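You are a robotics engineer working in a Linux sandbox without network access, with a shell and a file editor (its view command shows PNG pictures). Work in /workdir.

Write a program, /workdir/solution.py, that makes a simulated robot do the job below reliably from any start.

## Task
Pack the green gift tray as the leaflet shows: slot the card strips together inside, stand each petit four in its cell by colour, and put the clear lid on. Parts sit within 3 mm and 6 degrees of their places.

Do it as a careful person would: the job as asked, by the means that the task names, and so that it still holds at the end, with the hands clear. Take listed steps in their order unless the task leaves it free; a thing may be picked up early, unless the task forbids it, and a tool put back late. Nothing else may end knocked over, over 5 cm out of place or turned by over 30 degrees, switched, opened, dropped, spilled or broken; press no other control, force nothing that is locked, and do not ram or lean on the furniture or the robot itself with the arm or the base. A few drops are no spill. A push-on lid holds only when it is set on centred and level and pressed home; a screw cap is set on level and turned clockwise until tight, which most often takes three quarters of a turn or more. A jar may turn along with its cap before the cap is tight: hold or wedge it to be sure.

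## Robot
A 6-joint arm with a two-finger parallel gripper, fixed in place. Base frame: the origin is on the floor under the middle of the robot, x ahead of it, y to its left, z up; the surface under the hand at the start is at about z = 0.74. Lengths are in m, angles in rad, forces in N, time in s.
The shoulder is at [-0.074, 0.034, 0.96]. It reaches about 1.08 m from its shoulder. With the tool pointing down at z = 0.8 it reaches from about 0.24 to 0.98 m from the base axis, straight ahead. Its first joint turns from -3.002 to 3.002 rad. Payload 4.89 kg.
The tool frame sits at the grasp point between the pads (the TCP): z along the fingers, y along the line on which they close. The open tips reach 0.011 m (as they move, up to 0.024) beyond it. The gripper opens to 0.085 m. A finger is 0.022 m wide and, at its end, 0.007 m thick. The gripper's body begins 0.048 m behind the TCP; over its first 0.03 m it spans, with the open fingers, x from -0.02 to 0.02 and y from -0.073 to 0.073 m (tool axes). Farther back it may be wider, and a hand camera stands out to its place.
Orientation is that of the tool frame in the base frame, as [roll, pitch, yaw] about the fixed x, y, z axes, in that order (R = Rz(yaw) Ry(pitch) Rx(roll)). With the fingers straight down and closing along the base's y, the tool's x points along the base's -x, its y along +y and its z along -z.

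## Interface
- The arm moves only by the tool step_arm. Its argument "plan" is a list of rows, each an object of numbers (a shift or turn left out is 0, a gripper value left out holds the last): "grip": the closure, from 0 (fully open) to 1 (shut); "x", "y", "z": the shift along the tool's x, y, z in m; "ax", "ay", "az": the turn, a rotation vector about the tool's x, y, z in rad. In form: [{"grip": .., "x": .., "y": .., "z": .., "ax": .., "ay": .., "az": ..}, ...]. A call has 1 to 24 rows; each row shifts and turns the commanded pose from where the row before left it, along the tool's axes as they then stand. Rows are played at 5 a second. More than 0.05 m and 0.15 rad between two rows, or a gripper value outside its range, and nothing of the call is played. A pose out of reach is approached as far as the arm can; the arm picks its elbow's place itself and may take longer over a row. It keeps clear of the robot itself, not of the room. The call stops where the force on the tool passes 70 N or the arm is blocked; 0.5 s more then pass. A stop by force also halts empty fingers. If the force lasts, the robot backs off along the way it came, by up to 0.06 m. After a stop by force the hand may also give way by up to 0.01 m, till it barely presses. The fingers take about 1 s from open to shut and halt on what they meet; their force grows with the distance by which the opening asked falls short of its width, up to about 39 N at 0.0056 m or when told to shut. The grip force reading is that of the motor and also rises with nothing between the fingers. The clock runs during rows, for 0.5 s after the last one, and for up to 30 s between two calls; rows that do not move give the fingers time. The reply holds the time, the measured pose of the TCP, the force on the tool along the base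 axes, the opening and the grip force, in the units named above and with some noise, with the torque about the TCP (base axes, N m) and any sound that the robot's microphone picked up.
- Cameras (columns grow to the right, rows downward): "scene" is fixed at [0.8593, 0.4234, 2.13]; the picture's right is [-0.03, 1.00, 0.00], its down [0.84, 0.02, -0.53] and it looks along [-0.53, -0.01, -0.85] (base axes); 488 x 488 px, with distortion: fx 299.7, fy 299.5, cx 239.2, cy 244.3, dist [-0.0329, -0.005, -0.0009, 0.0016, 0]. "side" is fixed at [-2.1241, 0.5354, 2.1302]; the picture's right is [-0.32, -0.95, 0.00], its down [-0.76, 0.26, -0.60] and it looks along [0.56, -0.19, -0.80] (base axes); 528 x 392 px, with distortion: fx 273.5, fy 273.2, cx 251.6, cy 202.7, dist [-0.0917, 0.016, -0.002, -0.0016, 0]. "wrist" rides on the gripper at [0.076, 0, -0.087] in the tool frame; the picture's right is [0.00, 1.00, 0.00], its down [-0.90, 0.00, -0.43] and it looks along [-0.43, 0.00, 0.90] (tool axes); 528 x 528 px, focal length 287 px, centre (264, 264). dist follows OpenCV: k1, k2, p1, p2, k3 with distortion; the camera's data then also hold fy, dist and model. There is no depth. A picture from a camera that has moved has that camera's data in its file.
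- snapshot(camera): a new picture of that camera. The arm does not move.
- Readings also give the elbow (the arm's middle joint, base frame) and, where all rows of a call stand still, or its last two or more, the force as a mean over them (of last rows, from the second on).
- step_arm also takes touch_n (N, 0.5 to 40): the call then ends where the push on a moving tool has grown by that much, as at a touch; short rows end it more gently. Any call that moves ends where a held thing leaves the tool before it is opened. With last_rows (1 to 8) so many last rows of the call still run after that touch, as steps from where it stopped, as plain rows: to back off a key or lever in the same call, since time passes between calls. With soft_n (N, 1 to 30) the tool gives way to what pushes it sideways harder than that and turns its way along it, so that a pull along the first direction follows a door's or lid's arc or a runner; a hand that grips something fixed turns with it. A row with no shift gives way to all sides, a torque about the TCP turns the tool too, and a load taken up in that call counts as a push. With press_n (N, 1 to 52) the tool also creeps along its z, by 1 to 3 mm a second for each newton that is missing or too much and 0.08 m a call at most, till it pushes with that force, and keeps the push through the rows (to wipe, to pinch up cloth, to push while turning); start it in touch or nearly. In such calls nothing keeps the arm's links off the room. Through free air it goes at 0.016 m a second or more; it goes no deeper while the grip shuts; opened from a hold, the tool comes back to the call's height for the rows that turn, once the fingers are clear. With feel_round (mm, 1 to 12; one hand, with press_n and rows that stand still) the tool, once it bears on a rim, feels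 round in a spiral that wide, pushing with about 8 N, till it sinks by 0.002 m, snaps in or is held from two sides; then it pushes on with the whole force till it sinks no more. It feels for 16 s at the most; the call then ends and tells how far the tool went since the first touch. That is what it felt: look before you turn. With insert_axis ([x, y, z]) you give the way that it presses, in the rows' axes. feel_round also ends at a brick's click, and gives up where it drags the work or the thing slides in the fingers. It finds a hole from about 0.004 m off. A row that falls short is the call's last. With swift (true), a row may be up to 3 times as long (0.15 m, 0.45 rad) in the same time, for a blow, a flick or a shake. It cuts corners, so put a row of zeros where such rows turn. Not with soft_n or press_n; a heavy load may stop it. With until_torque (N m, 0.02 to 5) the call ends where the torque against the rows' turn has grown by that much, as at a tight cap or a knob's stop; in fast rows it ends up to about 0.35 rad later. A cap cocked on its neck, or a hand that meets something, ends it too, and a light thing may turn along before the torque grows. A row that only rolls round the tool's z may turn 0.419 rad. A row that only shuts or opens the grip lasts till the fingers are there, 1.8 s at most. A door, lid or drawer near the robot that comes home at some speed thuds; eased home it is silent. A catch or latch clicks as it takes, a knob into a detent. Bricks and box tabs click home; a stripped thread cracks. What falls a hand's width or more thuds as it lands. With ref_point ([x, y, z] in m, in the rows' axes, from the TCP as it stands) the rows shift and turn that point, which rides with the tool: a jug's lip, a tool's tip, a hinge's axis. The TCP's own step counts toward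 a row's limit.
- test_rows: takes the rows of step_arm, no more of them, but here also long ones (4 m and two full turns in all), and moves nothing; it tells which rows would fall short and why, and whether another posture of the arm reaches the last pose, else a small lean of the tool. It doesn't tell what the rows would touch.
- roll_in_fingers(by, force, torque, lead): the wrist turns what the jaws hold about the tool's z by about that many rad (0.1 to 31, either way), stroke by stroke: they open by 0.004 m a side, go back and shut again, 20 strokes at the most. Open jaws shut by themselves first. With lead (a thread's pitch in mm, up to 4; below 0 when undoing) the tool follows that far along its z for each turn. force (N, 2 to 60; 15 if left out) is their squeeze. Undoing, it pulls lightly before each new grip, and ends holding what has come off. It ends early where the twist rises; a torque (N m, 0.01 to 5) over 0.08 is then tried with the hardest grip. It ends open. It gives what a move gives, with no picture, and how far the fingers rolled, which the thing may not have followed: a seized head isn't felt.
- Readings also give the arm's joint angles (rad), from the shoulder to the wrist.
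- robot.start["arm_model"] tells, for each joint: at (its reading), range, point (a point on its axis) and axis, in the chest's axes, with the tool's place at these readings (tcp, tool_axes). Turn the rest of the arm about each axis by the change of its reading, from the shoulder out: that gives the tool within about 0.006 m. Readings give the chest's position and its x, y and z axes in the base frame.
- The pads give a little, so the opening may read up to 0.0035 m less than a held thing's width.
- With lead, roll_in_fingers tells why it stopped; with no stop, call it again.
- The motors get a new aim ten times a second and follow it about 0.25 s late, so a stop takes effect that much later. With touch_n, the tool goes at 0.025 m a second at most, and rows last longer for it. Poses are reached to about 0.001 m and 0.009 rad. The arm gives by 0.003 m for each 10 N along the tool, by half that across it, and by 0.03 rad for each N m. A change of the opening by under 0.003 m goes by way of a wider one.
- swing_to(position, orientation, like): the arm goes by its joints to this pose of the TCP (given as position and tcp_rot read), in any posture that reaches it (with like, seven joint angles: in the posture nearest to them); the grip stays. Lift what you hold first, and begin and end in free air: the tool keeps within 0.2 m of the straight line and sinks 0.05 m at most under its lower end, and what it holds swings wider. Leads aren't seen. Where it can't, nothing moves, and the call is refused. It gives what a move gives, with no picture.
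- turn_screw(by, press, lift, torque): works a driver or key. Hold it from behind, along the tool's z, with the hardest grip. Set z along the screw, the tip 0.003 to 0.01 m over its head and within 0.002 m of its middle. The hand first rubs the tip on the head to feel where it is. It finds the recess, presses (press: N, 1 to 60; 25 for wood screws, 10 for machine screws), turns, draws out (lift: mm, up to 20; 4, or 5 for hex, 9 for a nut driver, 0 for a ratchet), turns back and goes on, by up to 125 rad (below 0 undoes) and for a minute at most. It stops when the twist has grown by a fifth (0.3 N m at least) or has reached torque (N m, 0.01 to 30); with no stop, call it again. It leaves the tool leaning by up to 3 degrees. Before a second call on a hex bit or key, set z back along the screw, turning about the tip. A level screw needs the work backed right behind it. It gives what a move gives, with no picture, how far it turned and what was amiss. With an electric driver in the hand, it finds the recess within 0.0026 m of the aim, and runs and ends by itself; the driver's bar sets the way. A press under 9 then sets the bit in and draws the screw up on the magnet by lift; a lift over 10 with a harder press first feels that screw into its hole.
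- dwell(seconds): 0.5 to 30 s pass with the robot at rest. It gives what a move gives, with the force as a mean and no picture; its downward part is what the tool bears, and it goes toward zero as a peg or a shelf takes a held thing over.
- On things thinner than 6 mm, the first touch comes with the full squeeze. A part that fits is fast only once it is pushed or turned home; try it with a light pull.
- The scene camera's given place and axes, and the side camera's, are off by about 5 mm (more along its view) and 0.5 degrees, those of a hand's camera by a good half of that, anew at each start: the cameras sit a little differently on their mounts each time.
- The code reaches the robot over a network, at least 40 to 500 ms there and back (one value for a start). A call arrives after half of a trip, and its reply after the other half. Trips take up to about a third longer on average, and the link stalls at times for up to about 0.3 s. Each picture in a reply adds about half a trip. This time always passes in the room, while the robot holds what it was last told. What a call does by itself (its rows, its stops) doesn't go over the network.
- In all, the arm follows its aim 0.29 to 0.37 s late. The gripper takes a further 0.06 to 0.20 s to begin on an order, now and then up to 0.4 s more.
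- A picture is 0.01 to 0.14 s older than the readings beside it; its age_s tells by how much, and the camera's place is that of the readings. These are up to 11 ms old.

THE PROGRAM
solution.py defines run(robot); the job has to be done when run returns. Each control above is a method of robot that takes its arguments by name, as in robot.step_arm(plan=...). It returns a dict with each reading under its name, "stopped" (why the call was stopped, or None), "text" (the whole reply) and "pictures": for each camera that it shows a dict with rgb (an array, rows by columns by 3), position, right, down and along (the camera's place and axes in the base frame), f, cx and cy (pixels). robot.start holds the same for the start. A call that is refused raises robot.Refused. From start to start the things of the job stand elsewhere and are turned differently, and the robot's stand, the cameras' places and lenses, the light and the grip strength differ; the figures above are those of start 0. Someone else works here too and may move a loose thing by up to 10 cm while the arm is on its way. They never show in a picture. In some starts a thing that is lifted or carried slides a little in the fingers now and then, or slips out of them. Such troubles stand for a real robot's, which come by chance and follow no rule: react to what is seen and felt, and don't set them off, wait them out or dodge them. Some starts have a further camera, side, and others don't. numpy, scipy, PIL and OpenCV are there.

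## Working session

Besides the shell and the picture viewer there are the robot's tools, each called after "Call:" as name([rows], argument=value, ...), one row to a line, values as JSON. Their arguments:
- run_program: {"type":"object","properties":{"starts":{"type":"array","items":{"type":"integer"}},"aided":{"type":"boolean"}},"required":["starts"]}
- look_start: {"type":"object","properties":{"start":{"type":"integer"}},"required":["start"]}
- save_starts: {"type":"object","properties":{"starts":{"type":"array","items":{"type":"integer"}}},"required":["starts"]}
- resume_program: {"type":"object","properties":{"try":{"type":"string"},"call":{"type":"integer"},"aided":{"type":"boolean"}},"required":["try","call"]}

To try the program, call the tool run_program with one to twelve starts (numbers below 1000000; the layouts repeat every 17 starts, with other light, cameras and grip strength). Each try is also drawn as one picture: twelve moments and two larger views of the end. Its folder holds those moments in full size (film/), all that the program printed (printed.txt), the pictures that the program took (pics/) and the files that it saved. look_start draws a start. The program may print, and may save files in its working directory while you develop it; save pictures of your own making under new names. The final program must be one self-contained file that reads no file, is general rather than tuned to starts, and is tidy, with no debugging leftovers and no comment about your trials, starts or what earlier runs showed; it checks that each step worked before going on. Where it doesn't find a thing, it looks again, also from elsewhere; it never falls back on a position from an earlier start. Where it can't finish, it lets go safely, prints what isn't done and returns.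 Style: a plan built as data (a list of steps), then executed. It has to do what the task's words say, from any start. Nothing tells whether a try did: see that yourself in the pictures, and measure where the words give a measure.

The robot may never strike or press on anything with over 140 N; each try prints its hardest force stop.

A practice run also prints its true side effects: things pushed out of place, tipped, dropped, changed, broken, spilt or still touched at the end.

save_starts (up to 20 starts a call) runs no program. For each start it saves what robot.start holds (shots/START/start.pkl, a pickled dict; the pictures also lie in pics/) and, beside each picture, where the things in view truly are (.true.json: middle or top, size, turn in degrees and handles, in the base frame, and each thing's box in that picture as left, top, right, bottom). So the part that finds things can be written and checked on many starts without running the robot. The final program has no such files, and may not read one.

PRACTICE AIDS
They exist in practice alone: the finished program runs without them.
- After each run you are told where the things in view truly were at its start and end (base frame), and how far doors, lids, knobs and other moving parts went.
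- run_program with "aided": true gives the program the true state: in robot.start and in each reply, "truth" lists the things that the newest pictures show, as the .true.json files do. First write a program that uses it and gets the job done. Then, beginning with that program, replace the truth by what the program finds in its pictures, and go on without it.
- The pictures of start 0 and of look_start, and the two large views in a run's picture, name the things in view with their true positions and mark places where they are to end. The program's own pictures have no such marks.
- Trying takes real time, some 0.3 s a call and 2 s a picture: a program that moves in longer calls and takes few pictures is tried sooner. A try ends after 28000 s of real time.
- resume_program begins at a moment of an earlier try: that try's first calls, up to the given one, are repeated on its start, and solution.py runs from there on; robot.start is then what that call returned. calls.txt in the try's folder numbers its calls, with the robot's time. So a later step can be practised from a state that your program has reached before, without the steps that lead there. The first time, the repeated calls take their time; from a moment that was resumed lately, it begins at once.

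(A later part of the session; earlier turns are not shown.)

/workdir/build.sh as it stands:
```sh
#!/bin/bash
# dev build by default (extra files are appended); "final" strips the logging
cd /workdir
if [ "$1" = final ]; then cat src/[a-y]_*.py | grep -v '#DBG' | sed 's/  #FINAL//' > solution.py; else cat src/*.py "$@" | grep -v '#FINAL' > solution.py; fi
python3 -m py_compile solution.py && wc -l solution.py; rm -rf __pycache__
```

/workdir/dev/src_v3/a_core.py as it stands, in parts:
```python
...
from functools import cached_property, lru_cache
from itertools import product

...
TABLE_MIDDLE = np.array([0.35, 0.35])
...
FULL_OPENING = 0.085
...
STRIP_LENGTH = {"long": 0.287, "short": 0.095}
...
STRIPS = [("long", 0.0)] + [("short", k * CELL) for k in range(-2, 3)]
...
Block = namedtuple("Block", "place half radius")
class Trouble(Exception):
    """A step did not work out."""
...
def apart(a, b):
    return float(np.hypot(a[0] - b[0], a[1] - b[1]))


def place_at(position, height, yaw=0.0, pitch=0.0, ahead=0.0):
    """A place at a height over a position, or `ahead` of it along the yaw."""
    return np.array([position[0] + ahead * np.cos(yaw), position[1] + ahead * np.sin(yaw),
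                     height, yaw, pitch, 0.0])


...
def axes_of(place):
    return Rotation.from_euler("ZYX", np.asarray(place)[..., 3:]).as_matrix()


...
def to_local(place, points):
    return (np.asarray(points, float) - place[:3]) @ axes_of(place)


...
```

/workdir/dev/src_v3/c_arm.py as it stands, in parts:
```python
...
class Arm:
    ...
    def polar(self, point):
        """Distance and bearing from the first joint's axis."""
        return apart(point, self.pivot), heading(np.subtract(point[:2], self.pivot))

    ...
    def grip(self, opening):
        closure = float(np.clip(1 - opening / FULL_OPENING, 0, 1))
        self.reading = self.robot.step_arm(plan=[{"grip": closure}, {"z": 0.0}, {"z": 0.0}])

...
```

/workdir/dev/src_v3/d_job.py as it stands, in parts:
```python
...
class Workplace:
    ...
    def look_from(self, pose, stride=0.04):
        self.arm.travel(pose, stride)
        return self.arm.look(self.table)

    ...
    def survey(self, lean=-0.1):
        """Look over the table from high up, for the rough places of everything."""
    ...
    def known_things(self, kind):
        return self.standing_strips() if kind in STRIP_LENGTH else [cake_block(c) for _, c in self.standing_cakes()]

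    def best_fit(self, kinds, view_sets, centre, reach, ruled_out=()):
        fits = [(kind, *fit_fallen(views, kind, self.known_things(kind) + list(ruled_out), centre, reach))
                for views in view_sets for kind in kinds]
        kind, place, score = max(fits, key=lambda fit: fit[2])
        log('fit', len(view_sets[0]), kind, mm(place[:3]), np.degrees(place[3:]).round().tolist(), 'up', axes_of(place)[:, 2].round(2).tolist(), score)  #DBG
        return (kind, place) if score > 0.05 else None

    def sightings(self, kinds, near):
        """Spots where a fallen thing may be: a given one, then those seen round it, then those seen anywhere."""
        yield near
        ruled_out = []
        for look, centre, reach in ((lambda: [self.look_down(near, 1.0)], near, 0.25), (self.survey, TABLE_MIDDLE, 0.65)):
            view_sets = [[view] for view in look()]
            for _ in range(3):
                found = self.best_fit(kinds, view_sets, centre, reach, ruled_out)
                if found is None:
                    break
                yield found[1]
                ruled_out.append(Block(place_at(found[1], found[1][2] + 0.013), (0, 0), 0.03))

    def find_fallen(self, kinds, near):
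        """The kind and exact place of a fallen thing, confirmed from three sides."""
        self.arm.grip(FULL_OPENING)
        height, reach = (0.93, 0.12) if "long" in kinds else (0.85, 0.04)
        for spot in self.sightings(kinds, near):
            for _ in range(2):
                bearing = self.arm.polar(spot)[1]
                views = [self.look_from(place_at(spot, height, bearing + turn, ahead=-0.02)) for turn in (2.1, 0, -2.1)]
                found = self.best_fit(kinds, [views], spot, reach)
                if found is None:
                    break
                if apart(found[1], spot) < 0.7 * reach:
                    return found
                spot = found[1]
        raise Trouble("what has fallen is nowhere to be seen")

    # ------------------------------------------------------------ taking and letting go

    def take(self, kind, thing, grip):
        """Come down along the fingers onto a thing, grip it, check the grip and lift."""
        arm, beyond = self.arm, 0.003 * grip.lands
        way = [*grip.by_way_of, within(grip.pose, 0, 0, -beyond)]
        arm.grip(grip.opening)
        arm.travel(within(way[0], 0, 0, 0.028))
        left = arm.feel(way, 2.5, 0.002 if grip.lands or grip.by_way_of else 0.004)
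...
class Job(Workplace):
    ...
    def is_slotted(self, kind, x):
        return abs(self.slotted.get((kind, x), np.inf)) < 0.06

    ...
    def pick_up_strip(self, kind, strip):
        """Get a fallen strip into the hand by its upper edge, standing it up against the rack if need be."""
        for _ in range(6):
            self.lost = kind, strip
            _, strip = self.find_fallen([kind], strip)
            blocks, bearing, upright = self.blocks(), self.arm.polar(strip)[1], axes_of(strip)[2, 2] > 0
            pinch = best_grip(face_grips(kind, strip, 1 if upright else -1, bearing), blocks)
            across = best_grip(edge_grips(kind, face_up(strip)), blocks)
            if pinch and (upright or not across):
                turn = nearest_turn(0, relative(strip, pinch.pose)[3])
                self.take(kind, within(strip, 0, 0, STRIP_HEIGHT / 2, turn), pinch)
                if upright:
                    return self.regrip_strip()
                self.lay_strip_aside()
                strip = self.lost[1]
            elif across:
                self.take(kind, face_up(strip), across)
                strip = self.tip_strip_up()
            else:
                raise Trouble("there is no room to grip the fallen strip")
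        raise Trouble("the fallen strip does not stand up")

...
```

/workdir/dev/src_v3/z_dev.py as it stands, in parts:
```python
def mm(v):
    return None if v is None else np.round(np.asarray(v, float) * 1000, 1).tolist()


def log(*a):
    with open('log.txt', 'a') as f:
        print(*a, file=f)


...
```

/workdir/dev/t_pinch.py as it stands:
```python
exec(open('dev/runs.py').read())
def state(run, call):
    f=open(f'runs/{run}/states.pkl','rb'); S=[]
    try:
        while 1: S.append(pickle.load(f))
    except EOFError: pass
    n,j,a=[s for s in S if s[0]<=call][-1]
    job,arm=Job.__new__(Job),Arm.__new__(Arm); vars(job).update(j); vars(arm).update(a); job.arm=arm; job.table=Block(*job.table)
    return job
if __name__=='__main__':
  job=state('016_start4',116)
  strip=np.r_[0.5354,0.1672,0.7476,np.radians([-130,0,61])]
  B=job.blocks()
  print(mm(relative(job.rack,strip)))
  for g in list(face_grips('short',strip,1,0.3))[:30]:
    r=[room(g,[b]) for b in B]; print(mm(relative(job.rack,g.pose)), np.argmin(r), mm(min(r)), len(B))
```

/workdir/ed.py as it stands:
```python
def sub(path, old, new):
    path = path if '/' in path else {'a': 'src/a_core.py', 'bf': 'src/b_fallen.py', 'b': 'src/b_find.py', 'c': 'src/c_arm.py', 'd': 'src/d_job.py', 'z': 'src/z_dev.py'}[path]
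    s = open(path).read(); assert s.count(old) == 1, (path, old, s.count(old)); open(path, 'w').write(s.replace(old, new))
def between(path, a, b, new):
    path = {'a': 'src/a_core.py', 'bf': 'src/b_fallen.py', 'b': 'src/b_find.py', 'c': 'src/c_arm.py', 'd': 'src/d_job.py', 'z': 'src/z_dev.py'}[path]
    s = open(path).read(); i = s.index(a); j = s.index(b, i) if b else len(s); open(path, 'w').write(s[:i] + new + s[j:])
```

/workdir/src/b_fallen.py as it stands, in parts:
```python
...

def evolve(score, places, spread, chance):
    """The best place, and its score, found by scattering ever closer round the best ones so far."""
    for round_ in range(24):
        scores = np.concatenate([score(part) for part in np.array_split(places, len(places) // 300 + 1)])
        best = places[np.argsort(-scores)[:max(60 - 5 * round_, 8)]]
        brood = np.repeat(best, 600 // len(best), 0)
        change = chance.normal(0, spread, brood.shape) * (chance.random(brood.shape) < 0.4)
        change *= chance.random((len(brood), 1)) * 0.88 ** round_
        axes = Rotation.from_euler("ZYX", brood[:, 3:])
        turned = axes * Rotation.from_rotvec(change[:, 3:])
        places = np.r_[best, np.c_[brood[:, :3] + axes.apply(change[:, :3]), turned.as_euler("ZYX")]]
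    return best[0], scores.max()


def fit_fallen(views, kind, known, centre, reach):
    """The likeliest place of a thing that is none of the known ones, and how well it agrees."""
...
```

```bash
cd /workdir && python3 - <<'E'
from ed import *
between('bf','def evolve(','        axes = Rotation.from_euler("ZYX", brood','''def evolve(score, places, spread, chance):
    """The best place, and its score, found by scattering round ever fewer of the best ones so far."""
    for round_ in range(45):
        scores = np.concatenate([score(part) for part in np.array_split(places, len(places) // 300 + 1)])
        best = places[np.argsort(-scores)[:max(60 - 3 * round_, 4)]]
        brood = np.repeat(best, 360 // len(best), 0)
        change = chance.normal(0, spread, brood.shape) * (chance.random(brood.shape) < 0.4)
        change *= 0.03 ** chance.random((len(brood), 1))
''')
between('d','    def best_fit(','    # ------------------------------------------------------------ taking','''    def best_fit(self, kinds, view_sets, centre, reach, ruled_out=()):
        fits = [(kind, *fit_fallen(views, kind, self.known_things(kind) + list(ruled_out), centre, reach))
                for views in view_sets for kind in kinds]
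        kind, place, score = max(fits, key=lambda fit: fit[2])
        log('fit', len(view_sets[0]), kind, mm(place[:3]), np.degrees(place[3:]).round().tolist(), 'up', axes_of(place)[:, 2].round(2).tolist(), score)  #DBG
        return (kind, place) if score > (0.025 if kind in STRIP_LENGTH else 0.05) else None

    def look_round(self, spot, height):
        bearing = self.arm.polar(spot)[1]
        return [self.look_from(place_at(spot, height, bearing + turn, ahead=-0.02)) for turn in (2.1, 0, -2.1)]

    def sightings(self, kinds, near):
        """Spots where a fallen thing may be: those seen round a given one, then those seen anywhere."""
        ruled_out = []
        for look, centre, reach, count in ((lambda: [self.look_round(near, 0.95)], near, 0.17, 2),
                                           (lambda: [[view] for view in self.survey()], TABLE_MIDDLE, 0.65, 5)):
            view_sets = look()
            for _ in range(count):
                found = self.best_fit(kinds, view_sets, centre, reach, ruled_out)
                if found is None:
                    break
                yield found[1]
                ruled_out.append(Block(place_at(found[1], found[1][2] + 0.013), (0, 0), 0.04))

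    def find_fallen(self, kinds, near, is_there=False):
        """The kind and exact place of a fallen thing, confirmed from three sides."""
        self.arm.grip(FULL_OPENING)
        height, reach = (0.93, 0.12) if "long" in kinds else (0.85, 0.04)
        for spot in chain([near] * is_there, self.sightings(kinds, near)):
            for _ in range(2):
                found = self.best_fit(kinds, [self.look_round(spot, height)], spot, reach)
                if found is None:
                    break
                if apart(found[1], spot) < 0.7 * reach:
                    return found
                spot = found[1]
        raise Trouble("what has fallen is nowhere to be seen")

''')
sub('a','from itertools import product','from itertools import chain, product')
sub('d','''        for _ in range(6):
            self.lost = kind, strip
            _, strip = self.find_fallen([kind], strip)''','''        for round_ in range(6):
            self.lost = kind, strip
            _, strip = self.find_fallen([kind], strip, is_there=round_ > 0)''')
sub('d','''        for _ in range(6):
            colour, middle = self.find_fallen(colours, near)''','''        for round_ in range(6):
            colour, middle = self.find_fallen(colours, near, is_there=round_ > 0)''')
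E
time OMP_NUM_THREADS=1 python3 dev/t_strips.py | cut -c1-140
```

```text
0 16_start4:78 short score 0.011 old 0.000 ang [-112.  -38. -163.] t4 err [-17.1, 129.3, -12.1] yaw 49.0 tilt 90 spot-off 92.4 [0.02, 0.19]
1 16_start4:86 short score 0.196 old 0.239 ang [-130.   -0.   93.] t4 err [0.5, 0.0, -0.4] yaw 49.0 tilt 90 spot-off 1.8 [1.02, 0.0]
2 16_start4:102 short score 0.168 old 0.212 ang [ 50.  -1. -59.] t5 err [-0.3, 1.1, 0.1] yaw 50.0 tilt 56 spot-off 3.4 [1.23, 0.04]
3 17_start4:112 short score 0.167 old 0.214 ang [ 50.  -2. -60.] t4 err [-0.6, 1.2, -0.3] yaw 50.0 tilt 56 spot-off 3.5 [1.1, 0.03]
4 17_start4:128 short score 0.169 old 0.210 ang [ 50.  -0. -60.] t4 err [-0.7, 1.2, -0.3] yaw 50.0 tilt 56 spot-off 4.2 [1.08, 0.03]
5 17_start4:144 short score 0.169 old 0.211 ang [-130.    1.   61.] t4 err [-0.1, 1.2, -0.8] yaw 50.0 tilt 57 spot-off 3.9 [0.02, 1.01]
6 23_start4:112 short score 0.163 old 0.208 ang [-130.   -0.   59.] t4 [1.02, 0.02]
7 24_start10:40 long score 0.089 old 0.035 ang [-43.  -5.  -2.] t6 err [-0.7, 0.0, -0.2] yaw -43.0 tilt 5 spot-off 60.6 [0.03, 0.52]
8 24_start10:48 long score 0.091 old 0.037 ang [-43.  -4.  -2.] t6 err [-0.3, -0.3, -0.8] yaw -43.0 tilt 5 spot-off 41.8 [0.53, 0.05]
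9 24_start10:63 long score 0.094 old 0.037 ang [-43.  -5.  -2.] t6 err [-0.1, -0.4, -0.0] yaw -43.0 tilt 5 spot-off 3.0 [0.06, 0.54]
10 24_start10:72 long score 0.091 old 0.038 ang [137.   5.   3.] t6 err [-0.6, -0.5, 0.5] yaw -43.0 tilt 5 spot-off 61.2 [0.6, 0.06]
11 24_start11:39 long score 0.101 old 0.037 ang [-31.  -5.  -2.] t6 err [-0.7, -0.7, -0.4] yaw -31.0 tilt 5 spot-off 61.4 [0.04, 0.56]
12 24_start11:47 long score 0.088 old 0.028 ang [149.   5.   0.] t6 err [5.7, -3.7, 1.0] yaw -31.0 tilt 5 spot-off 160.4 [0.05, 0.14]
13 24_start11:54 long score 0.104 old 0.038 ang [-31.  -5.  -3.] t6 err [0.2, -1.2, -0.5] yaw -31.0 tilt 5 spot-off 9.2 [0.03, 0.54]
14 24_start11:61 long score 0.053 old 0.026 ang [-37.   3.  -5.] t6 err [7.6, 6.1, 14.8] yaw -31.0 tilt 5 spot-off 171.6 [0.02, 0.06]
15 24_start5:39 long score 0.176 old 0.212 ang [ -0.   3. -95.] t6 err [-1.9, 0.3, 0.1] yaw 0.0 tilt 86 spot-off 61.4 [0.71, 0.03]
16 24_start5:56 long score 0.134 old 0.174 ang [ 45.   1. -52.] t5 err [2.4, 3.7, -0.0] yaw 45.0 tilt 47 spot-off 2.3 [0.01, 0.49]
17 24_start5:141 short score 0.008 old 0.000 ang [-137.   -5.    2.] t3 err [58.1, -113.0, 6.3] yaw 44.0 tilt 0 spot-off 124.9 [0.04, 0.09]
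18 24_start5:156 short score 0.037 old 0.002 ang [44.  0. -0.] t4 err [0.5, -1.7, -0.7] yaw 44.0 tilt 0 spot-off 3.6 [0.03, 0.31]
19 24_start5:163 short score 0.011 old 0.003 ang [141. -19.  12.] t4 err [350.9, 164.6, 46.2] yaw 44.0 tilt 0 spot-off 347.7 [0.04, 0.1]
20 24_start6:42 long score 0.102 old 0.037 ang [-39.   4.  -2.] t5 err [-0.7, -0.4, -0.7] yaw -39.0 tilt 4 spot-off 1.9 [0.47, 0.05]
21 24_start6:50 long score 0.102 old 0.039 ang [-39.   4.  -2.] t5 err [-0.7, -0.3, -0.1] yaw -39.0 tilt 4 spot-off 11.2 [0.5, 0.02]
22 24_start6:64 long score 0.102 old 0.037 ang [-39.   4.  -2.] t5 err [-1.2, -0.3, -0.2] yaw -39.0 tilt 4 spot-off 16.5 [0.44, 0.03]
23 24_start6:73 long score 0.101 old 0.036 ang [-39.   4.  -2.] t5 err [-1.1, 0.1, -0.6] yaw -39.0 tilt 4 spot-off 2.2 [0.03, 0.45]
24 24_start7:39 long score 0.085 old 0.029 ang [159.   6.   4.] t5 err [-1.7, -0.2, -0.2] yaw -21.0 tilt 7 spot-off 54.5 [0.48, 0.06]
25 24_start7:47 long score 0.094 old 0.038 ang [-21.  -5.  -2.] t5 err [-0.6, -0.3, -1.1] yaw -21.0 tilt 7 spot-off 27.6 [0.02, 0.36]
26 24_start7:62 long score 0.089 old 0.035 ang [-21.  -6.  -3.] t5 err [-7.5, 2.0, -0.7] yaw -21.0 tilt 7 spot-off 15.6 [0.02, 0.27]
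27 24_start7:69 long score 0.093 old 0.038 ang [-21.  -6.  -3.] t5 err [-6.5, 1.7, -0.8] yaw -21.0 tilt 7 spot-off 7.8 [0.36, 0.05]
28 24_start8:39 long score 0.170 old 0.245 ang [ 11.  -1. -94.] t5 err [-1.3, -0.8, 0.5] yaw 11.0 tilt 90 spot-off 53.5 [1.19, 0.0]
29 24_start8:56 long score 0.144 old 0.180 ang [ 34.   0. -53.] t5 err [1.4, 2.4, 0.7] yaw 34.0 tilt 48 spot-off 1.9 [0.01, 0.74]
30 24_start8:98 short score 0.143 old 0.043 ang [ 49. -28. -95.] t4 err [0.7, 0.9, 0.7] yaw 48.0 tilt 90 spot-off 66.9 [0.01, 1.15]
31 24_start8:106 short score 0.137 old 0.155 ang [-131.   29.   93.] t4 err [0.6, 0.9, 0.5] yaw 48.0 tilt 90 spot-off 3.1 [1.21, 0.01]
32 24_start8:124 short score 0.168 old 0.207 ang [-146.    1.   60.] t4 err [0.1, 1.3, -0.6] yaw 34.0 tilt 56 spot-off 5.7 [0.03, 1.07]
33 24_start8:170 short score 0.083 old 0.036 ang [47. -1. -2.] t4 err [-0.3, 1.2, 0.2] yaw 47.0 tilt 5 spot-off 1.6 [0.24, 0.35]
real	1m27.115s
user	2m39.761s
sys	0m1.646s
```

```bash
cd /workdir && cat > dev/x_cfg.py <<'E'
CHAOS = {'long': 1, 'short': 1}
MOST_TRIES = 4
def STOP(job): return len(job.slotted) >= 6 and all(job.is_slotted(*s) for s in STRIPS)
E
./build.sh dev/x_cfg.py dev/x_chaos.py
```

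```text
1750 solution.py
```

Call:
run_program(starts=[5,6,7,8,10,11], aided=true)

```text
start 5: the program ran to its end; ended at 887 s after 336 calls; force stops 0; side effects: none; picture: runs/025_start5/film.png
truly, at the start (base frame, m): green gift tray middle [0.394, 0.585, 0.752], turned 132.0 degrees; long card strip middle [0.559, 0.248, 0.759], turned 45.0 degrees; short card strip middle [0.422, 0.288, 0.759], turned 45.0 degrees; short card strip middle [0.45, 0.259, 0.759], turned 45.0 degrees; short card strip middle [0.478, 0.231, 0.759], turned 45.0 degrees; short card strip middle [0.521, 0.386, 0.759], turned 45.0 degrees; short card strip middle [0.549, 0.358, 0.759], turned 45.0 degrees; brown chocolate petit four middle [-0.088, 0.773, 0.757], turned -165.0 degrees; pink raspberry petit four middle [0.079, 0.55, 0.757], turned 6.0 degrees; green pistachio petit four middle [0.095, 0.633, 0.761], turned -45.0 degrees; brown chocolate petit four middle [0.007, 0.822, 0.757], turned -53.0 degrees; pink raspberry petit four middle [0.095, 0.718, 0.761], turned -45.0 degrees; green pistachio petit four middle [0.123, 0.676, 0.761], turned 148.0 degrees; green pistachio petit four middle [0.18, 0.718, 0.761], turned -45.0 degrees; pink raspberry petit four middle [0.138, 0.76, 0.761], turned -45.0 degrees; brown chocolate petit four middle [0.095, 0.803, 0.761], turned -45.0 degrees
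truly, at the end (base frame, m): green gift tray middle [0.404, 0.59, 0.752], turned 132.0 degrees; long card strip middle [0.404, 0.59, 0.757], turned -48.0 degrees; short card strip middle [0.404, 0.59, 0.757], turned 42.0 degrees; short card strip middle [0.339, 0.661, 0.757], turned 43.0 degrees; short card strip middle [0.371, 0.626, 0.757], turned 43.0 degrees; short card strip middle [0.436, 0.555, 0.757], turned 42.0 degrees; short card strip middle [0.469, 0.519, 0.757], turned 41.0 degrees; brown chocolate petit four middle [-0.088, 0.773, 0.757], turned -165.0 degrees; pink raspberry petit four middle [0.079, 0.55, 0.757], turned 6.0 degrees; green pistachio petit four middle [0.095, 0.633, 0.761], turned -45.0 degrees; brown chocolate petit four middle [0.007, 0.822, 0.757], turned -53.0 degrees; pink raspberry petit four middle [0.095, 0.718, 0.761], turned -45.0 degrees; green pistachio petit four middle [0.123, 0.676, 0.761], turned 148.0 degrees; green pistachio petit four middle [0.18, 0.718, 0.761], turned -45.0 degrees; pink raspberry petit four middle [0.138, 0.76, 0.761], turned -45.0 degrees; brown chocolate petit four middle [0.095, 0.803, 0.761], turned -45.0 degrees
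tries {'slot in the long strip at 0 mm': 2, 'slot in the short strip at -96 mm': 2, 'slot in the short strip at -48 mm': 2, 'slot in the short strip at 0 mm': 2, 'slot in the short strip at 48 mm': 2, 'slot in the short strip at 96 mm': 2}

start 6: the program ran to its end; ended at 840 s after 368 calls; force stops 0; side effects: none; picture: runs/025_start6/film.png
truly, at the start (base frame, m): green gift tray middle [0.502, 0.498, 0.752], turned -40.0 degrees; long card strip middle [0.736, 0.212, 0.759], turned 43.0 degrees; short card strip middle [0.6, 0.255, 0.759], turned 43.0 degrees; short card strip middle [0.627, 0.226, 0.759], turned 43.0 degrees; short card strip middle [0.655, 0.197, 0.759], turned 43.0 degrees; short card strip middle [0.701, 0.351, 0.759], turned 43.0 degrees; short card strip middle [0.729, 0.322, 0.759], turned 43.0 degrees; brown chocolate petit four middle [0.035, 0.72, 0.757], turned 124.0 degrees; pink raspberry petit four middle [0.194, 0.605, 0.761], turned -45.0 degrees; green pistachio petit four middle [0.162, 0.517, 0.757], turned 59.0 degrees; brown chocolate petit four middle [0.194, 0.689, 0.761], turned -45.0 degrees; pink raspberry petit four middle [0.237, 0.647, 0.761], turned -45.0 degrees; green pistachio petit four middle [0.252, 0.581, 0.761], turned 28.0 degrees; green pistachio petit four middle [0.322, 0.647, 0.761], turned -45.0 degrees; pink raspberry petit four middle [0.296, 0.689, 0.761], turned 50.0 degrees; brown chocolate petit four middle [0.132, 0.795, 0.757], turned 66.0 degrees
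truly, at the end (base frame, m): green gift tray middle [0.506, 0.5, 0.752], turned -40.0 degrees; long card strip middle [0.507, 0.499, 0.757], turned -40.0 degrees; short card strip middle [0.432, 0.561, 0.757], turned 51.0 degrees; short card strip middle [0.47, 0.53, 0.757], turned 50.0 degrees; short card strip middle [0.506, 0.499, 0.757], turned 50.0 degrees; short card strip middle [0.543, 0.469, 0.757], turned 50.0 degrees; short card strip middle [0.581, 0.437, 0.757], turned 49.0 degrees; brown chocolate petit four middle [0.035, 0.72, 0.757], turned 124.0 degrees; pink raspberry petit four middle [0.194, 0.605, 0.761], turned -45.0 degrees; brown chocolate petit four middle [0.194, 0.689, 0.761], turned -45.0 degrees; pink raspberry petit four middle [0.237, 0.647, 0.761], turned -45.0 degrees; green pistachio petit four middle [0.252, 0.581, 0.761], turned 28.0 degrees; green pistachio petit four middle [0.322, 0.647, 0.761], turned -45.0 degrees; pink raspberry petit four middle [0.296, 0.689, 0.761], turned 50.0 degrees; brown chocolate petit four middle [0.132, 0.795, 0.757], turned 66.0 degrees; green pistachio petit four middle [0.379, 0.7, 0.761], turned -103.0 degrees
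tries {'slot in the long strip at 0 mm': 2, 'slot in the short strip at -96 mm': 2, 'slot in the short strip at -48 mm': 2, 'slot in the short strip at 0 mm': 2, 'slot in the short strip at 48 mm': 2, 'slot in the short strip at 96 mm': 3}

start 7: the program ran to its end; ended at 453 s after 177 calls; force stops 0; side effects: none; picture: runs/025_start7/film.png
truly, at the start (base frame, m): green gift tray middle [0.466, 0.397, 0.752], turned -44.0 degrees; long card strip middle [0.698, 0.1, 0.759], turned 43.0 degrees; short card strip middle [0.562, 0.143, 0.759], turned 43.0 degrees; short card strip middle [0.589, 0.114, 0.759], turned 43.0 degrees; short card strip middle [0.616, 0.085, 0.759], turned 43.0 degrees; short card strip middle [0.664, 0.239, 0.759], turned 43.0 degrees; short card strip middle [0.691, 0.21, 0.759], turned 43.0 degrees; brown chocolate petit four middle [0.012, 0.636, 0.757], turned -90.0 degrees; pink raspberry petit four middle [0.089, 0.472, 0.757], turned -139.0 degrees; green pistachio petit four middle [0.133, 0.419, 0.757], turned 58.0 degrees; brown chocolate petit four middle [0.144, 0.591, 0.761], turned -111.0 degrees; pink raspberry petit four middle [0.192, 0.549, 0.761], turned 0.0 degrees; green pistachio petit four middle [0.222, 0.468, 0.761], turned 47.0 degrees; green pistachio petit four middle [0.286, 0.541, 0.761], turned -45.0 degrees; pink raspberry petit four middle [0.244, 0.583, 0.761], turned -45.0 degrees; brown chocolate petit four middle [0.202, 0.626, 0.761], turned -45.0 degrees
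truly, at the end (base frame, m): green gift tray middle [0.543, 0.42, 0.752], turned -43.0 degrees; long card strip middle [0.542, 0.42, 0.757], turned -43.0 degrees; short card strip middle [0.615, -0.017, 0.741], turned 42.0 degrees; short card strip middle [0.586, 0.117, 0.759], turned 42.0 degrees; short card strip middle [0.613, 0.087, 0.759], turned 42.0 degrees; short card strip middle [0.663, 0.241, 0.759], turned 42.0 degrees; short card strip middle [0.69, 0.211, 0.759], turned 42.0 degrees; brown chocolate petit four middle [0.012, 0.636, 0.757], turned -90.0 degrees; pink raspberry petit four middle [0.089, 0.472, 0.757], turned -139.0 degrees; green pistachio petit four middle [0.133, 0.419, 0.757], turned 58.0 degrees; brown chocolate petit four middle [0.144, 0.591, 0.761], turned -111.0 degrees; pink raspberry petit four middle [0.192, 0.549, 0.761], turned 0.0 degrees; green pistachio petit four middle [0.222, 0.468, 0.761], turned 47.0 degrees; green pistachio petit four middle [0.286, 0.541, 0.761], turned -45.0 degrees; pink raspberry petit four middle [0.244, 0.583, 0.761], turned -45.0 degrees; brown chocolate petit four middle [0.202, 0.626, 0.761], turned -45.0 degrees
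Not done: slot in the short strip at -96 mm; slot in the short strip at -48 mm; slot in the short strip at 0 m
tries {'find the parts and check the camera': 2, 'slot in the long strip at 0 mm': 2, 'slot in the short strip at -96 mm': 4}

start 8: the program ran to its end; ended at 256 s after 101 calls; force stops 0; side effects: none; picture: runs/025_start8/film.png
truly, at the start (base frame, m): green gift tray middle [0.488, 0.473, 0.752], turned -44.0 degrees; long card strip middle [0.677, 0.162, 0.759], turned 34.0 degrees; short card strip middle [0.55, 0.227, 0.759], turned 34.0 degrees; short card strip middle [0.572, 0.194, 0.759], turned 34.0 degrees; short card strip middle [0.594, 0.161, 0.759], turned 34.0 degrees; short card strip middle [0.666, 0.305, 0.759], turned 34.0 degrees; short card strip middle [0.688, 0.272, 0.759], turned 34.0 degrees; brown chocolate petit four middle [0.038, 0.607, 0.757], turned 174.0 degrees; pink raspberry petit four middle [0.092, 0.502, 0.757], turned -38.0 degrees; green pistachio petit four middle [0.177, 0.535, 0.761], turned 75.0 degrees; brown chocolate petit four middle [0.069, 0.727, 0.757], turned -40.0 degrees; pink raspberry petit four middle [0.122, 0.624, 0.761], turned -79.0 degrees; green pistachio petit four middle [0.244, 0.569, 0.761], turned -45.0 degrees; green pistachio petit four middle [0.286, 0.612, 0.761], turned -45.0 degrees; pink raspberry petit four middle [0.244, 0.654, 0.761], turned -45.0 degrees; brown chocolate petit four middle [0.127, 0.802, 0.757], turned -160.0 degrees
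truly, at the end (base frame, m): green gift tray middle [0.488, 0.473, 0.752], turned -44.0 degrees; long card strip middle [0.648, 0.102, 0.741], turned 33.0 degrees; short card strip middle [0.55, 0.227, 0.759], turned 34.0 degrees; short card strip middle [0.572, 0.194, 0.759], turned 34.0 degrees; short card strip middle [0.594, 0.161, 0.759], turned 34.0 degrees; short card strip middle [0.665, 0.306, 0.759], turned 34.0 degrees; short card strip middle [0.688, 0.273, 0.759], turned 34.0 degrees; brown chocolate petit four middle [0.038, 0.607, 0.757], turned 174.0 degrees; pink raspberry petit four middle [0.092, 0.502, 0.757], turned -38.0 degrees; green pistachio petit four middle [0.177, 0.535, 0.761], turned 75.0 degrees; brown chocolate petit four middle [0.069, 0.727, 0.757], turned -40.0 degrees; pink raspberry petit four middle [0.122, 0.624, 0.761], turned -79.0 degrees; green pistachio petit four middle [0.244, 0.569, 0.761], turned -45.0 degrees; green pistachio petit four middle [0.286, 0.612, 0.761], turned -45.0 degrees; pink raspberry petit four middle [0.244, 0.654, 0.761], turned -45.0 degrees; brown chocolate petit four middle [0.127, 0.802, 0.757], turned -160.0 degrees
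Not done: slot in the long strip at 0 mm; slot in the short strip at -96 mm; slot in the short strip at -48 mm
tries {'slot in the long strip at 0 mm': 4}

start 10: the program ran to its end; ended at 394 s after 152 calls; force stops 0; side effects: none; picture: runs/025_start10/film.png
truly, at the start (base frame, m): green gift tray middle [0.335, 0.556, 0.752], turned -55.0 degrees; long card strip middle [0.522, 0.251, 0.759], turned 40.0 degrees; short card strip middle [0.388, 0.302, 0.759], turned 40.0 degrees; short card strip middle [0.414, 0.271, 0.759], turned 40.0 degrees; short card strip middle [0.44, 0.24, 0.759], turned 40.0 degrees; short card strip middle [0.496, 0.392, 0.759], turned 40.0 degrees; short card strip middle [0.521, 0.361, 0.759], turned 40.0 degrees; brown chocolate petit four middle [-0.025, 0.682, 0.761], turned -45.0 degrees; pink raspberry petit four middle [0.004, 0.552, 0.757], turned 7.0 degrees; green pistachio petit four middle [0.054, 0.524, 0.757], turned -128.0 degrees; brown chocolate petit four middle [0.018, 0.725, 0.761], turned -45.0 degrees; pink raspberry petit four middle [0.06, 0.682, 0.761], turned -45.0 degrees; green pistachio petit four middle [0.103, 0.64, 0.761], turned -45.0 degrees; green pistachio petit four middle [0.145, 0.682, 0.761], turned -45.0 degrees; pink raspberry petit four middle [0.103, 0.725, 0.761], turned -45.0 degrees; brown chocolate petit four middle [-0.032, 0.963, 0.757], turned -146.0 degrees
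truly, at the end (base frame, m): green gift tray middle [0.337, 0.558, 0.752], turned -55.0 degrees; long card strip middle [0.337, 0.558, 0.757], turned 125.0 degrees; short card strip middle [0.434, 0.135, 0.741], turned 40.0 degrees; short card strip middle [0.414, 0.272, 0.759], turned 40.0 degrees; short card strip middle [0.439, 0.241, 0.759], turned 40.0 degrees; short card strip middle [0.495, 0.392, 0.759], turned 40.0 degrees; short card strip middle [0.521, 0.362, 0.759], turned 40.0 degrees; brown chocolate petit four middle [-0.025, 0.682, 0.761], turned -45.0 degrees; pink raspberry petit four middle [0.004, 0.552, 0.757], turned 7.0 degrees; green pistachio petit four middle [0.054, 0.524, 0.757], turned -128.0 degrees; brown chocolate petit four middle [0.018, 0.725, 0.761], turned -45.0 degrees; pink raspberry petit four middle [0.06, 0.682, 0.761], turned -45.0 degrees; green pistachio petit four middle [0.103, 0.64, 0.761], turned -45.0 degrees; green pistachio petit four middle [0.145, 0.682, 0.761], turned -45.0 degrees; pink raspberry petit four middle [0.103, 0.725, 0.761], turned -45.0 degrees; brown chocolate petit four middle [-0.032, 0.963, 0.757], turned -146.0 degrees
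Not done: slot in the short strip at -96 mm; slot in the short strip at -48 mm; slot in the short strip at 0 m
tries {'slot in the long strip at 0 mm': 2, 'slot in the short strip at -96 mm': 4}

start 11: the program ran to its end; ended at 650 s after 267 calls; force stops 0; side effects: none; picture: runs/025_start11/film.png
truly, at the start (base frame, m): green gift tray middle [0.383, 0.599, 0.752], turned -45.0 degrees; long card strip middle [0.59, 0.302, 0.759], turned 57.0 degrees; short card strip middle [0.448, 0.312, 0.759], turned 57.0 degrees; short card strip middle [0.481, 0.29, 0.759], turned 57.0 degrees; short card strip middle [0.514, 0.268, 0.759], turned 57.0 degrees; short card strip middle [0.524, 0.429, 0.759], turned 57.0 degrees; short card strip middle [0.558, 0.407, 0.759], turned 57.0 degrees; brown chocolate petit four middle [-0.004, 0.714, 0.761], turned 57.0 degrees; pink raspberry petit four middle [0.029, 0.613, 0.757], turned -156.0 degrees; green pistachio petit four middle [0.055, 0.553, 0.757], turned 165.0 degrees; brown chocolate petit four middle [0.053, 0.76, 0.761], turned -45.0 degrees; pink raspberry petit four middle [0.082, 0.71, 0.761], turned -59.0 degrees; green pistachio petit four middle [0.148, 0.664, 0.761], turned -60.0 degrees; green pistachio petit four middle [0.18, 0.718, 0.761], turned -45.0 degrees; pink raspberry petit four middle [0.138, 0.76, 0.761], turned -45.0 degrees; brown chocolate petit four middle [0.019, 0.928, 0.757], turned -7.0 degrees
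truly, at the end (base frame, m): green gift tray middle [0.384, 0.601, 0.752], turned -46.0 degrees; long card strip middle [0.384, 0.601, 0.757], turned -46.0 degrees; short card strip middle [0.317, 0.67, 0.757], turned 45.0 degrees; short card strip middle [0.659, 0.258, 0.741], turned 69.0 degrees; short card strip middle [0.35, 0.635, 0.757], turned 44.0 degrees; short card strip middle [0.535, 0.171, 0.741], turned -124.0 degrees; short card strip middle [0.552, 0.412, 0.759], turned 56.0 degrees; brown chocolate petit four middle [-0.004, 0.714, 0.761], turned 57.0 degrees; pink raspberry petit four middle [0.029, 0.613, 0.757], turned -156.0 degrees; green pistachio petit four middle [0.055, 0.553, 0.757], turned 165.0 degrees; brown chocolate petit four middle [0.053, 0.76, 0.761], turned -45.0 degrees; pink raspberry petit four middle [0.082, 0.71, 0.761], turned -59.0 degrees; green pistachio petit four middle [0.148, 0.664, 0.761], turned -60.0 degrees; green pistachio petit four middle [0.18, 0.718, 0.761], turned -45.0 degrees; pink raspberry petit four middle [0.138, 0.76, 0.761], turned -45.0 degrees; brown chocolate petit four middle [0.019, 0.928, 0.757], turned -7.0 degrees
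Not done: slot in the short strip at 0 mm; slot in the short strip at 48 mm; slot in the short strip at 96 mm;
tries {'slot in the long strip at 0 mm': 2, 'slot in the short strip at -96 mm': 2, 'slot in the short strip at -48 mm': 2, 'slot in the short strip at 0 mm': 4}
```

```bash
cd /workdir && for s in 7 8 10 11; do echo "=== $s"; grep -v '^  #\|^  feel\|^fit_\|^slots\|^tray\|^inspect\|^  line' runs/025_start$s/log.txt | cut -c1-135 | sed -n '4,200p' | tail -42; done
```

```text
=== 7
==== find the parts and check the camera
survey [538.0, 422.0, 740.0, -733.0, 0.0, 0.0] [650.0, 150.0, 740.0, 767.9, 0.0, 0.0] [368.0, 263.0, 783.4, -942.5, 0.0, 0.0] [('brown'
mount [-0.9, 0.9, 2.9, 0.2, -2.3, -4.7] [540.9, 420.2, 740.0, -749.4, 0.0, 0.0] 0.23489203207434983
==== slot in the long strip at 0 mm
rack [653.8, 147.3, 754.4] lsssss
take long [665.3, 69.7, 780.5, 754.3, 0.0, 0.0] 0.014 left 0.0
CHAOS drop long row 14 of 20
TROUBLE stopped: the held thing left the tool
==== tidy
==== slot in the long strip at 0 mm
rack [653.9, 147.2, 754.2] sssss
fit 3 long [610.1, 354.1, 774.8] [157.0, -0.0, 0.0] up [0.0, -0.0, 1.0] 0.0942068199410438
fit 3 long [610.4, 353.7, 775.8] [-23.0, 0.0, -1.0] up [0.01, 0.01, 1.0] 0.09458673678340031
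take long [610.5, 353.7, 799.8, -402.0, 1.8, 0.0] 0.014 left 0.0
set_down -1.1
short_of 0.0
==== slot in the short strip at -96 mm
rack [654.0, 147.4, 754.4] sssss
take short [581.1, 161.9, 780.5, 755.9, 0.0, 0.0] 0.014 left 0.0
CHAOS drop short row 3 of 19
TROUBLE stopped: the held thing left the tool
==== tidy
==== slot in the short strip at -96 mm
rack [654.1, 147.3, 753.9] ssss
fit 3 short [553.0, 158.8, 754.1] [-136.0, -2.0, 93.0] up [-0.69, 0.72, -0.06] 0.19754786576683792
fit 3 short [552.5, 158.9, 754.6] [-136.0, 0.0, 91.0] up [-0.7, 0.72, -0.02] 0.20427191328909114
take short [558.4, 164.6, 778.2, 771.3, -119.6, 0.0] 0.036 left 2.8
set_down -0.2
fit 3 short [615.1, -16.4, 740.0] [42.0, 0.0, -91.0] up [-0.67, 0.74, -0.02] 0.18486372558478817
TROUBLE there is no room to grip the fallen strip
==== tidy
==== slot in the short strip at -96 mm
rack [651.2, 149.3, 737.2] ssss
fit 3 short [615.4, -16.2, 740.7] [-138.0, 2.0, 84.0] up [-0.67, 0.74, 0.11] 0.18632750153368227
fit 3 short [615.0, -16.5, 740.1] [-138.0, -0.0, 90.0] up [-0.66, 0.75, -0.0] 0.18408856520692515
TROUBLE there is no room to grip the fallen strip
==== tidy
==== slot in the short strip at -96 mm
rack [651.2, 149.0, 737.5] ssss
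fit 3 short [615.3, -16.3, 740.0] [-139.0, -0.0, 97.0] up [-0.66, 0.74, -0.11] 0.18698727713271315
fit 3 short [614.9, -16.5, 740.2] [42.0, 0.0, -90.0] up [-0.66, 0.75, 0.0] 0.18557607787129302
TROUBLE there is no room to grip the fallen strip
=== 8
==== slot in the long strip at 0 mm
rack [641.5, 216.2, 587.4] lsssss
take long [639.9, 137.4, 780.5, 589.8, 0.0, 0.0] 0.014 left 0.0
CHAOS drop long row 7 of 20
TROUBLE stopped: the held thing left the tool
==== tidy
==== slot in the long strip at 0 mm
rack [641.7, 216.2, 587.2] sss
fit 3 long [654.6, 271.5, 773.6] [-168.0, 0.0, 98.0] up [-0.2, 0.97, -0.13] 0.204267288019972
fit 3 long [656.3, 271.7, 773.9] [12.0, 0.0, -91.0] up [-0.2, 0.98, -0.02] 0.1907710794211123
take long [664.4, 273.4, 797.5, 204.1, -118.6, -0.0] 0.036 left 1.5
set_down 1.1
fit 3 long [648.2, 102.6, 743.0] [-147.0, 0.0, 75.0] up [-0.53, 0.81, 0.26] 0.17077117412637524
TROUBLE there is no room to grip the fallen strip
==== tidy
==== slot in the long strip at 0 mm
rack [641.5, 216.6, 586.2] sssss
fit 3 long [647.4, 102.3, 744.9] [33.0, 1.0, -75.0] up [-0.53, 0.81, 0.26] 0.17031575885101988
fit 3 long [648.9, 102.9, 741.3] [-147.0, 1.0, 83.0] up [-0.55, 0.83, 0.13] 0.1716924966104664
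TROUBLE there is no room to grip the fallen strip
==== tidy
==== slot in the long strip at 0 mm
rack [641.5, 216.6, 586.2] sssss
fit 3 long [647.2, 102.0, 744.0] [33.0, 0.0, -75.0] up [-0.53, 0.81, 0.26] 0.16635803330340138
fit 3 long [652.9, 105.4, 741.1] [33.0, -1.0, -78.0] up [-0.54, 0.82, 0.2] 0.17034254141382957
TROUBLE there is no room to grip the fallen strip
=== 10
==== slot in the long strip at 0 mm
rack [481.0, 300.8, 693.7] lsssss
take long [488.4, 222.5, 780.5, 699.2, 0.0, 0.0] 0.014 left 0.0
CHAOS drop long row 17 of 21
TROUBLE stopped: the held thing left the tool
==== tidy
==== slot in the long strip at 0 mm
rack [480.6, 301.1, 692.9] sssss
fit 3 long [377.8, 523.3, 768.2] [-44.0, -4.0, -2.0] up [-0.03, 0.08, 1.0] 0.09049396725638464
fit 3 long [377.4, 523.7, 768.7] [136.0, 4.0, 3.0] up [-0.02, 0.09, 1.0] 0.09296190326439709
take long [376.0, 525.0, 792.7, 2370.4, 76.6, 0.0] 0.014 left 0.0
set_down -0.1
short_of 0.2
==== slot in the short strip at -96 mm
rack [480.7, 301.2, 692.8] sssss
take short [409.3, 319.8, 780.5, 695.0, 0.0, 0.0] 0.014 left 0.0
CHAOS drop short row 12 of 19
TROUBLE stopped: the held thing left the tool
==== tidy
==== slot in the short strip at -96 mm
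rack [480.2, 301.4, 691.7] ssss
fit 3 short [338.2, 536.2, 770.5] [38.0, -8.0, -99.0] up [-0.59, 0.8, -0.15] 0.1584271370106106
fit 3 short [335.8, 533.9, 768.6] [38.0, -9.0, -90.0] up [-0.62, 0.79, -0.01] 0.12804917303735563
take short [339.1, 536.5, 793.2, 668.6, -283.7, 0.0] 0.036 left 1.1
set_down 1.3
fit 3 short [434.2, 134.7, 740.8] [-140.0, 1.0, 87.0] up [-0.64, 0.77, 0.05] 0.16955557624345075
TROUBLE there is no room to grip the fallen strip
==== tidy
==== slot in the short strip at -96 mm
rack [480.3, 301.5, 691.0] ssss
fit 3 short [434.1, 135.9, 740.0] [39.0, -2.0, -97.0] up [-0.62, 0.77, -0.12] 0.1600060356946639
fit 3 short [434.3, 134.6, 741.6] [39.0, -2.0, -77.0] up [-0.62, 0.75, 0.22] 0.1748747937099363
TROUBLE there is no room to grip the fallen strip
==== tidy
==== slot in the short strip at -96 mm
rack [480.4, 301.3, 691.1] ssss
fit 3 short [434.6, 135.7, 742.8] [-141.0, 2.0, 76.0] up [-0.62, 0.74, 0.25] 0.1695888471398637
fit 3 short [434.7, 135.1, 740.3] [40.0, -1.0, -87.0] up [-0.64, 0.77, 0.05] 0.17518674332204323
TROUBLE there is no room to grip the fallen strip
=== 11
set_down 2.6
fit 3 short [536.8, 167.5, 747.4] [-124.0, 0.0, 60.0] up [-0.72, 0.48, 0.5] 0.17153546905137576
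take short [505.3, 145.2, 770.9, 982.6, -4.5, -446.8] 0.014 left 0.0
set_down 0.1
short_of 0.0
==== slot in the short strip at -48 mm
rack [535.9, 337.8, 987.6] ssss
take short [495.3, 313.2, 780.5, 986.8, 0.0, 0.0] 0.014 left 0.0
CHAOS drop short row 6 of 19
TROUBLE stopped: the held thing left the tool
==== tidy
==== slot in the short strip at -48 mm
rack [535.5, 337.8, 984.9] ssss
take short [528.2, 291.5, 780.5, 986.7, 0.0, 0.0] 0.014 left 0.0
short_of -0.3
==== slot in the short strip at 0 mm
rack [535.7, 338.0, 985.6] sss
take short [486.8, 386.5, 780.5, 939.2, 0.0, 0.0] 0.014 left 14.9
TROUBLE the fingers met something on the way down
==== tidy
==== slot in the short strip at 0 mm
rack [535.8, 337.7, 985.3] sss
take short [486.9, 386.4, 780.5, 937.8, 0.0, 0.0] 0.014 left 0.0
TROUBLE stopped in row 5: the held thing left the tool; the commanded pose is now the measured one
==== tidy
CHAOS drop short row 11 of 13
TROUBLE stopped: the held thing left the tool
==== tidy
==== slot in the short strip at 0 mm
rack [531.4, 341.3, 988.2] s
fit 3 short [711.6, 317.4, 740.6] [68.0, -3.0, 89.0] up [0.93, -0.38, 0.03] 0.18967583705219224
fit 3 short [711.6, 318.0, 740.5] [67.0, -1.0, 90.0] up [0.92, -0.38, 0.0] 0.19536109716269864
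take short [722.2, 343.4, 764.4, -1964.2, -109.7, 0.0] 0.036 left 2.6
set_down -0.7
fit 3 short [534.8, 167.8, 740.9] [56.0, 0.0, -89.0] up [-0.83, 0.55, 0.02] 0.18182714076615436
take short [519.5, 144.7, 764.6, 983.3, -116.8, -0.0] 0.036 left 2.5
set_down -0.1
fit 3 short [535.0, 168.7, 740.8] [-124.0, 1.0, 88.0] up [-0.83, 0.56, 0.03] 0.1803302300506607
take short [519.2, 145.3, 763.9, 978.4, -139.3, -0.0] 0.036 left 3.3
set_down -1.4
fit 3 short [535.4, 170.8, 741.0] [55.0, 0.0, -89.0] up [-0.82, 0.57, 0.01] 0.18733779737964595
TROUBLE there is no room to grip the fallen strip
```

```bash
cd /workdir && grep -n -A22 'take short \[558.4' runs/025_start7/log.txt | cut -c1-190; python3 - <<'E'
__name__='x'
exec(open('dev/t_pinch.py').read())
for run,call,pl in (('025_start7',110,[615.1,-16.4,740]),('025_start8',60,[648.2, 102.6, 741]),('025_start10',110,[434.2, 134.7, 740.8]),('025_start11',260,[535.4, 170.8, 741.0]),('025_start11',260,[536.8, 167.5, 747.4])):
    j=state(run,call); print(run, mm(to_local(j.rack,np.array(pl)/1e3)))
E
grep -h -B3 -A1 '^set_down' runs/025_start{5,6}/log.txt | grep -v '^--' | grep -v '^  ' | head -0; for s in 5 6 11; do grep -v '^  #\|^  feel\|^fit_\|^slots\|^tray\|^inspect\|^  line' runs/025_start$s/log.txt | grep -A2 ' 0.036 left' | cut -c1-100; done
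```

```text
187:take short [558.4, 164.6, 778.2, 771.3, -119.6, 0.0] 0.036 left 2.8
188-  #128 t313.8 n3  [557.9, 164.7, 778.0] [3.142, 0.117, -2.375] F [0.1, 0.3, 2.7] T [-0.06, 0.0, 0.01] w 0.0362 0.1 mean force: [-0.51, 0.65, 2.54]
189-  #129 t315.7 n3  [558.7, 164.1, 778.6] [-3.136, 0.116, -2.376] F [0.0, -2.0, 4.2] T [-0.13, -0.06, 0.0] w 0.0261 23.9 mean force: [0.48, -1.27, 4.22]
190-  #130 t318.1 n7  [557.5, 164.7, 797.5] [3.142, 0.117, -2.375] F [-0.4, 0.2, 0.8] T [-0.02, 0.0, 0.02] w 0.0261 23.6 mean force: [-0.12, -0.42, 0.09]
191-  #131 t321.9 n15  [616.6, -8.2, 800.8] [-3.136, 0.115, -2.391] F [-0.4, 0.4, 0.4] T [0.0, -0.03, 0.03] w 0.0261 23.1 mean force: [0.39, 0.03, -0.59]
192-  #132 t325.3 n15 {'touch_n': 2} [616.2, -8.8, 778.8] [-3.136, 0.115, -2.391] F [-0.5, -0.3, 0.8] T [0.01, 0.0, 0.03] w 0.0261 24.7 stopped in row 13: the force on the tool changed by as
193-set_down -0.2
194-  #133 t327.0 n3  [617.5, -9.4, 778.9] [-3.136, 0.115, -2.391] F [-0.5, 0.5, -0.4] T [-0.04, -0.02, -0.01] w 0.0381 0.1 mean force: [0.1, 0.08, -0.17]
195-  #134 t329.2 n7  [617.5, -9.4, 819.3] [-3.136, 0.115, -2.391] F [0.1, -0.3, 1.0] T [0.04, -0.01, 0.0] w 0.0381 0.1 mean force: [-0.03, 0.35, 0.0]
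196-  #135 t331.5 n3  [617.5, -9.4, 819.3] [-3.136, 0.115, -2.391] F [-1.3, 0.3, 0.1] T [0.04, 0.0, 0.02] w 0.0851 0.0 mean force: [0.08, -0.02, -0.08]
197-  #136 t335.7 n16  [621.1, -31.5, 849.7] [3.138, 0.002, -1.073] F [0.0, -0.5, -0.5] T [0.0, -0.02, -0.02] w 0.0851 0.1 mean force: [-0.17, -0.21, 0.21]
198-  #137 pic
199-  #138 t340.9 n19  [591.7, -13.4, 850.5] [-3.138, 0.002, 3.11] F [0.4, 0.6, -0.6] T [0.01, 0.0, 0.03] w 0.0851 0.1 mean force: [-0.27, 0.01, -0.01]
200-  #139 pic
201-  #140 t346.1 n19  [621.4, 2.5, 849.4] [-3.138, 0.004, 1.007] F [0.2, -0.5, -0.5] T [0.0, -0.03, -0.01] w 0.0851 0.0 mean force: [0.0, 0.02, -0.19]
202-  #141 pic
203-slots 0.832 -0.02
204-slots 0.042 0.02
205-fit 3 short [615.1, -16.4, 740.0] [42.0, 0.0, -91.0] up [-0.67, 0.74, -0.02] 0.18486372558478817
206-TROUBLE there is no room to grip the fallen strip
207-==== tidy
208-==== slot in the short strip at -96 mm
209-  #142 t355.4 n24  [668.5, 159.5, 1050.0] [-3.14, 0.0, -2.39] F [-0.9, 0.4, -0.2] T [0.04, -0.02, -0.04] w 0.0851 0.0 
025_start7 [-140.5, -92.7, 0.0]
025_start8 [-57.4, -98.3, 1.0]
025_start10 [-142.1, -98.4, 0.8]
025_start11 [-139.3, -91.9, 1.0]
025_start11 [-141.3, -94.9, 7.4]
take short [412.0, 526.6, 791.1, 729.2, -255.3, 0.0] 0.036 left 0.0
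set_down 4.9
fit 3 short [480.5, 130.8, 747.9] [44.0, -0.0, -57.0] up [-0.59, 0.6, 0.54] 0.13314261092222884
--
take short [547.9, 372.4, 780.4, 777.4, -131.8, 0.0] 0.036 left 0.0
set_down 2.7
fit 3 short [482.2, 129.2, 747.3] [-136.0, 0.0, 61.0] up [-0.61, 0.62, 0.49] 0.13785735072719138
take short [365.8, 593.2, 793.1, 812.2, -241.5, 0.0] 0.036 left 0.0
set_down 2.6
fit 3 short [536.8, 167.5, 747.4] [-124.0, 0.0, 60.0] up [-0.72, 0.48, 0.5] 0.17153546905137576
--
take short [722.2, 343.4, 764.4, -1964.2, -109.7, 0.0] 0.036 left 2.6
set_down -0.7
fit 3 short [534.8, 167.8, 740.9] [56.0, 0.0, -89.0] up [-0.83, 0.55, 0.02] 0.18182714076615436
take short [519.5, 144.7, 764.6, 983.3, -116.8, -0.0] 0.036 left 2.5
set_down -0.1
fit 3 short [535.0, 168.7, 740.8] [-124.0, 1.0, 88.0] up [-0.83, 0.56, 0.03] 0.1803302300506607
take short [519.2, 145.3, 763.9, 978.4, -139.3, -0.0] 0.036 left 3.3
set_down -1.4
fit 3 short [535.4, 170.8, 741.0] [55.0, 0.0, -89.0] up [-0.82, 0.57, 0.01] 0.18733779737964595
```

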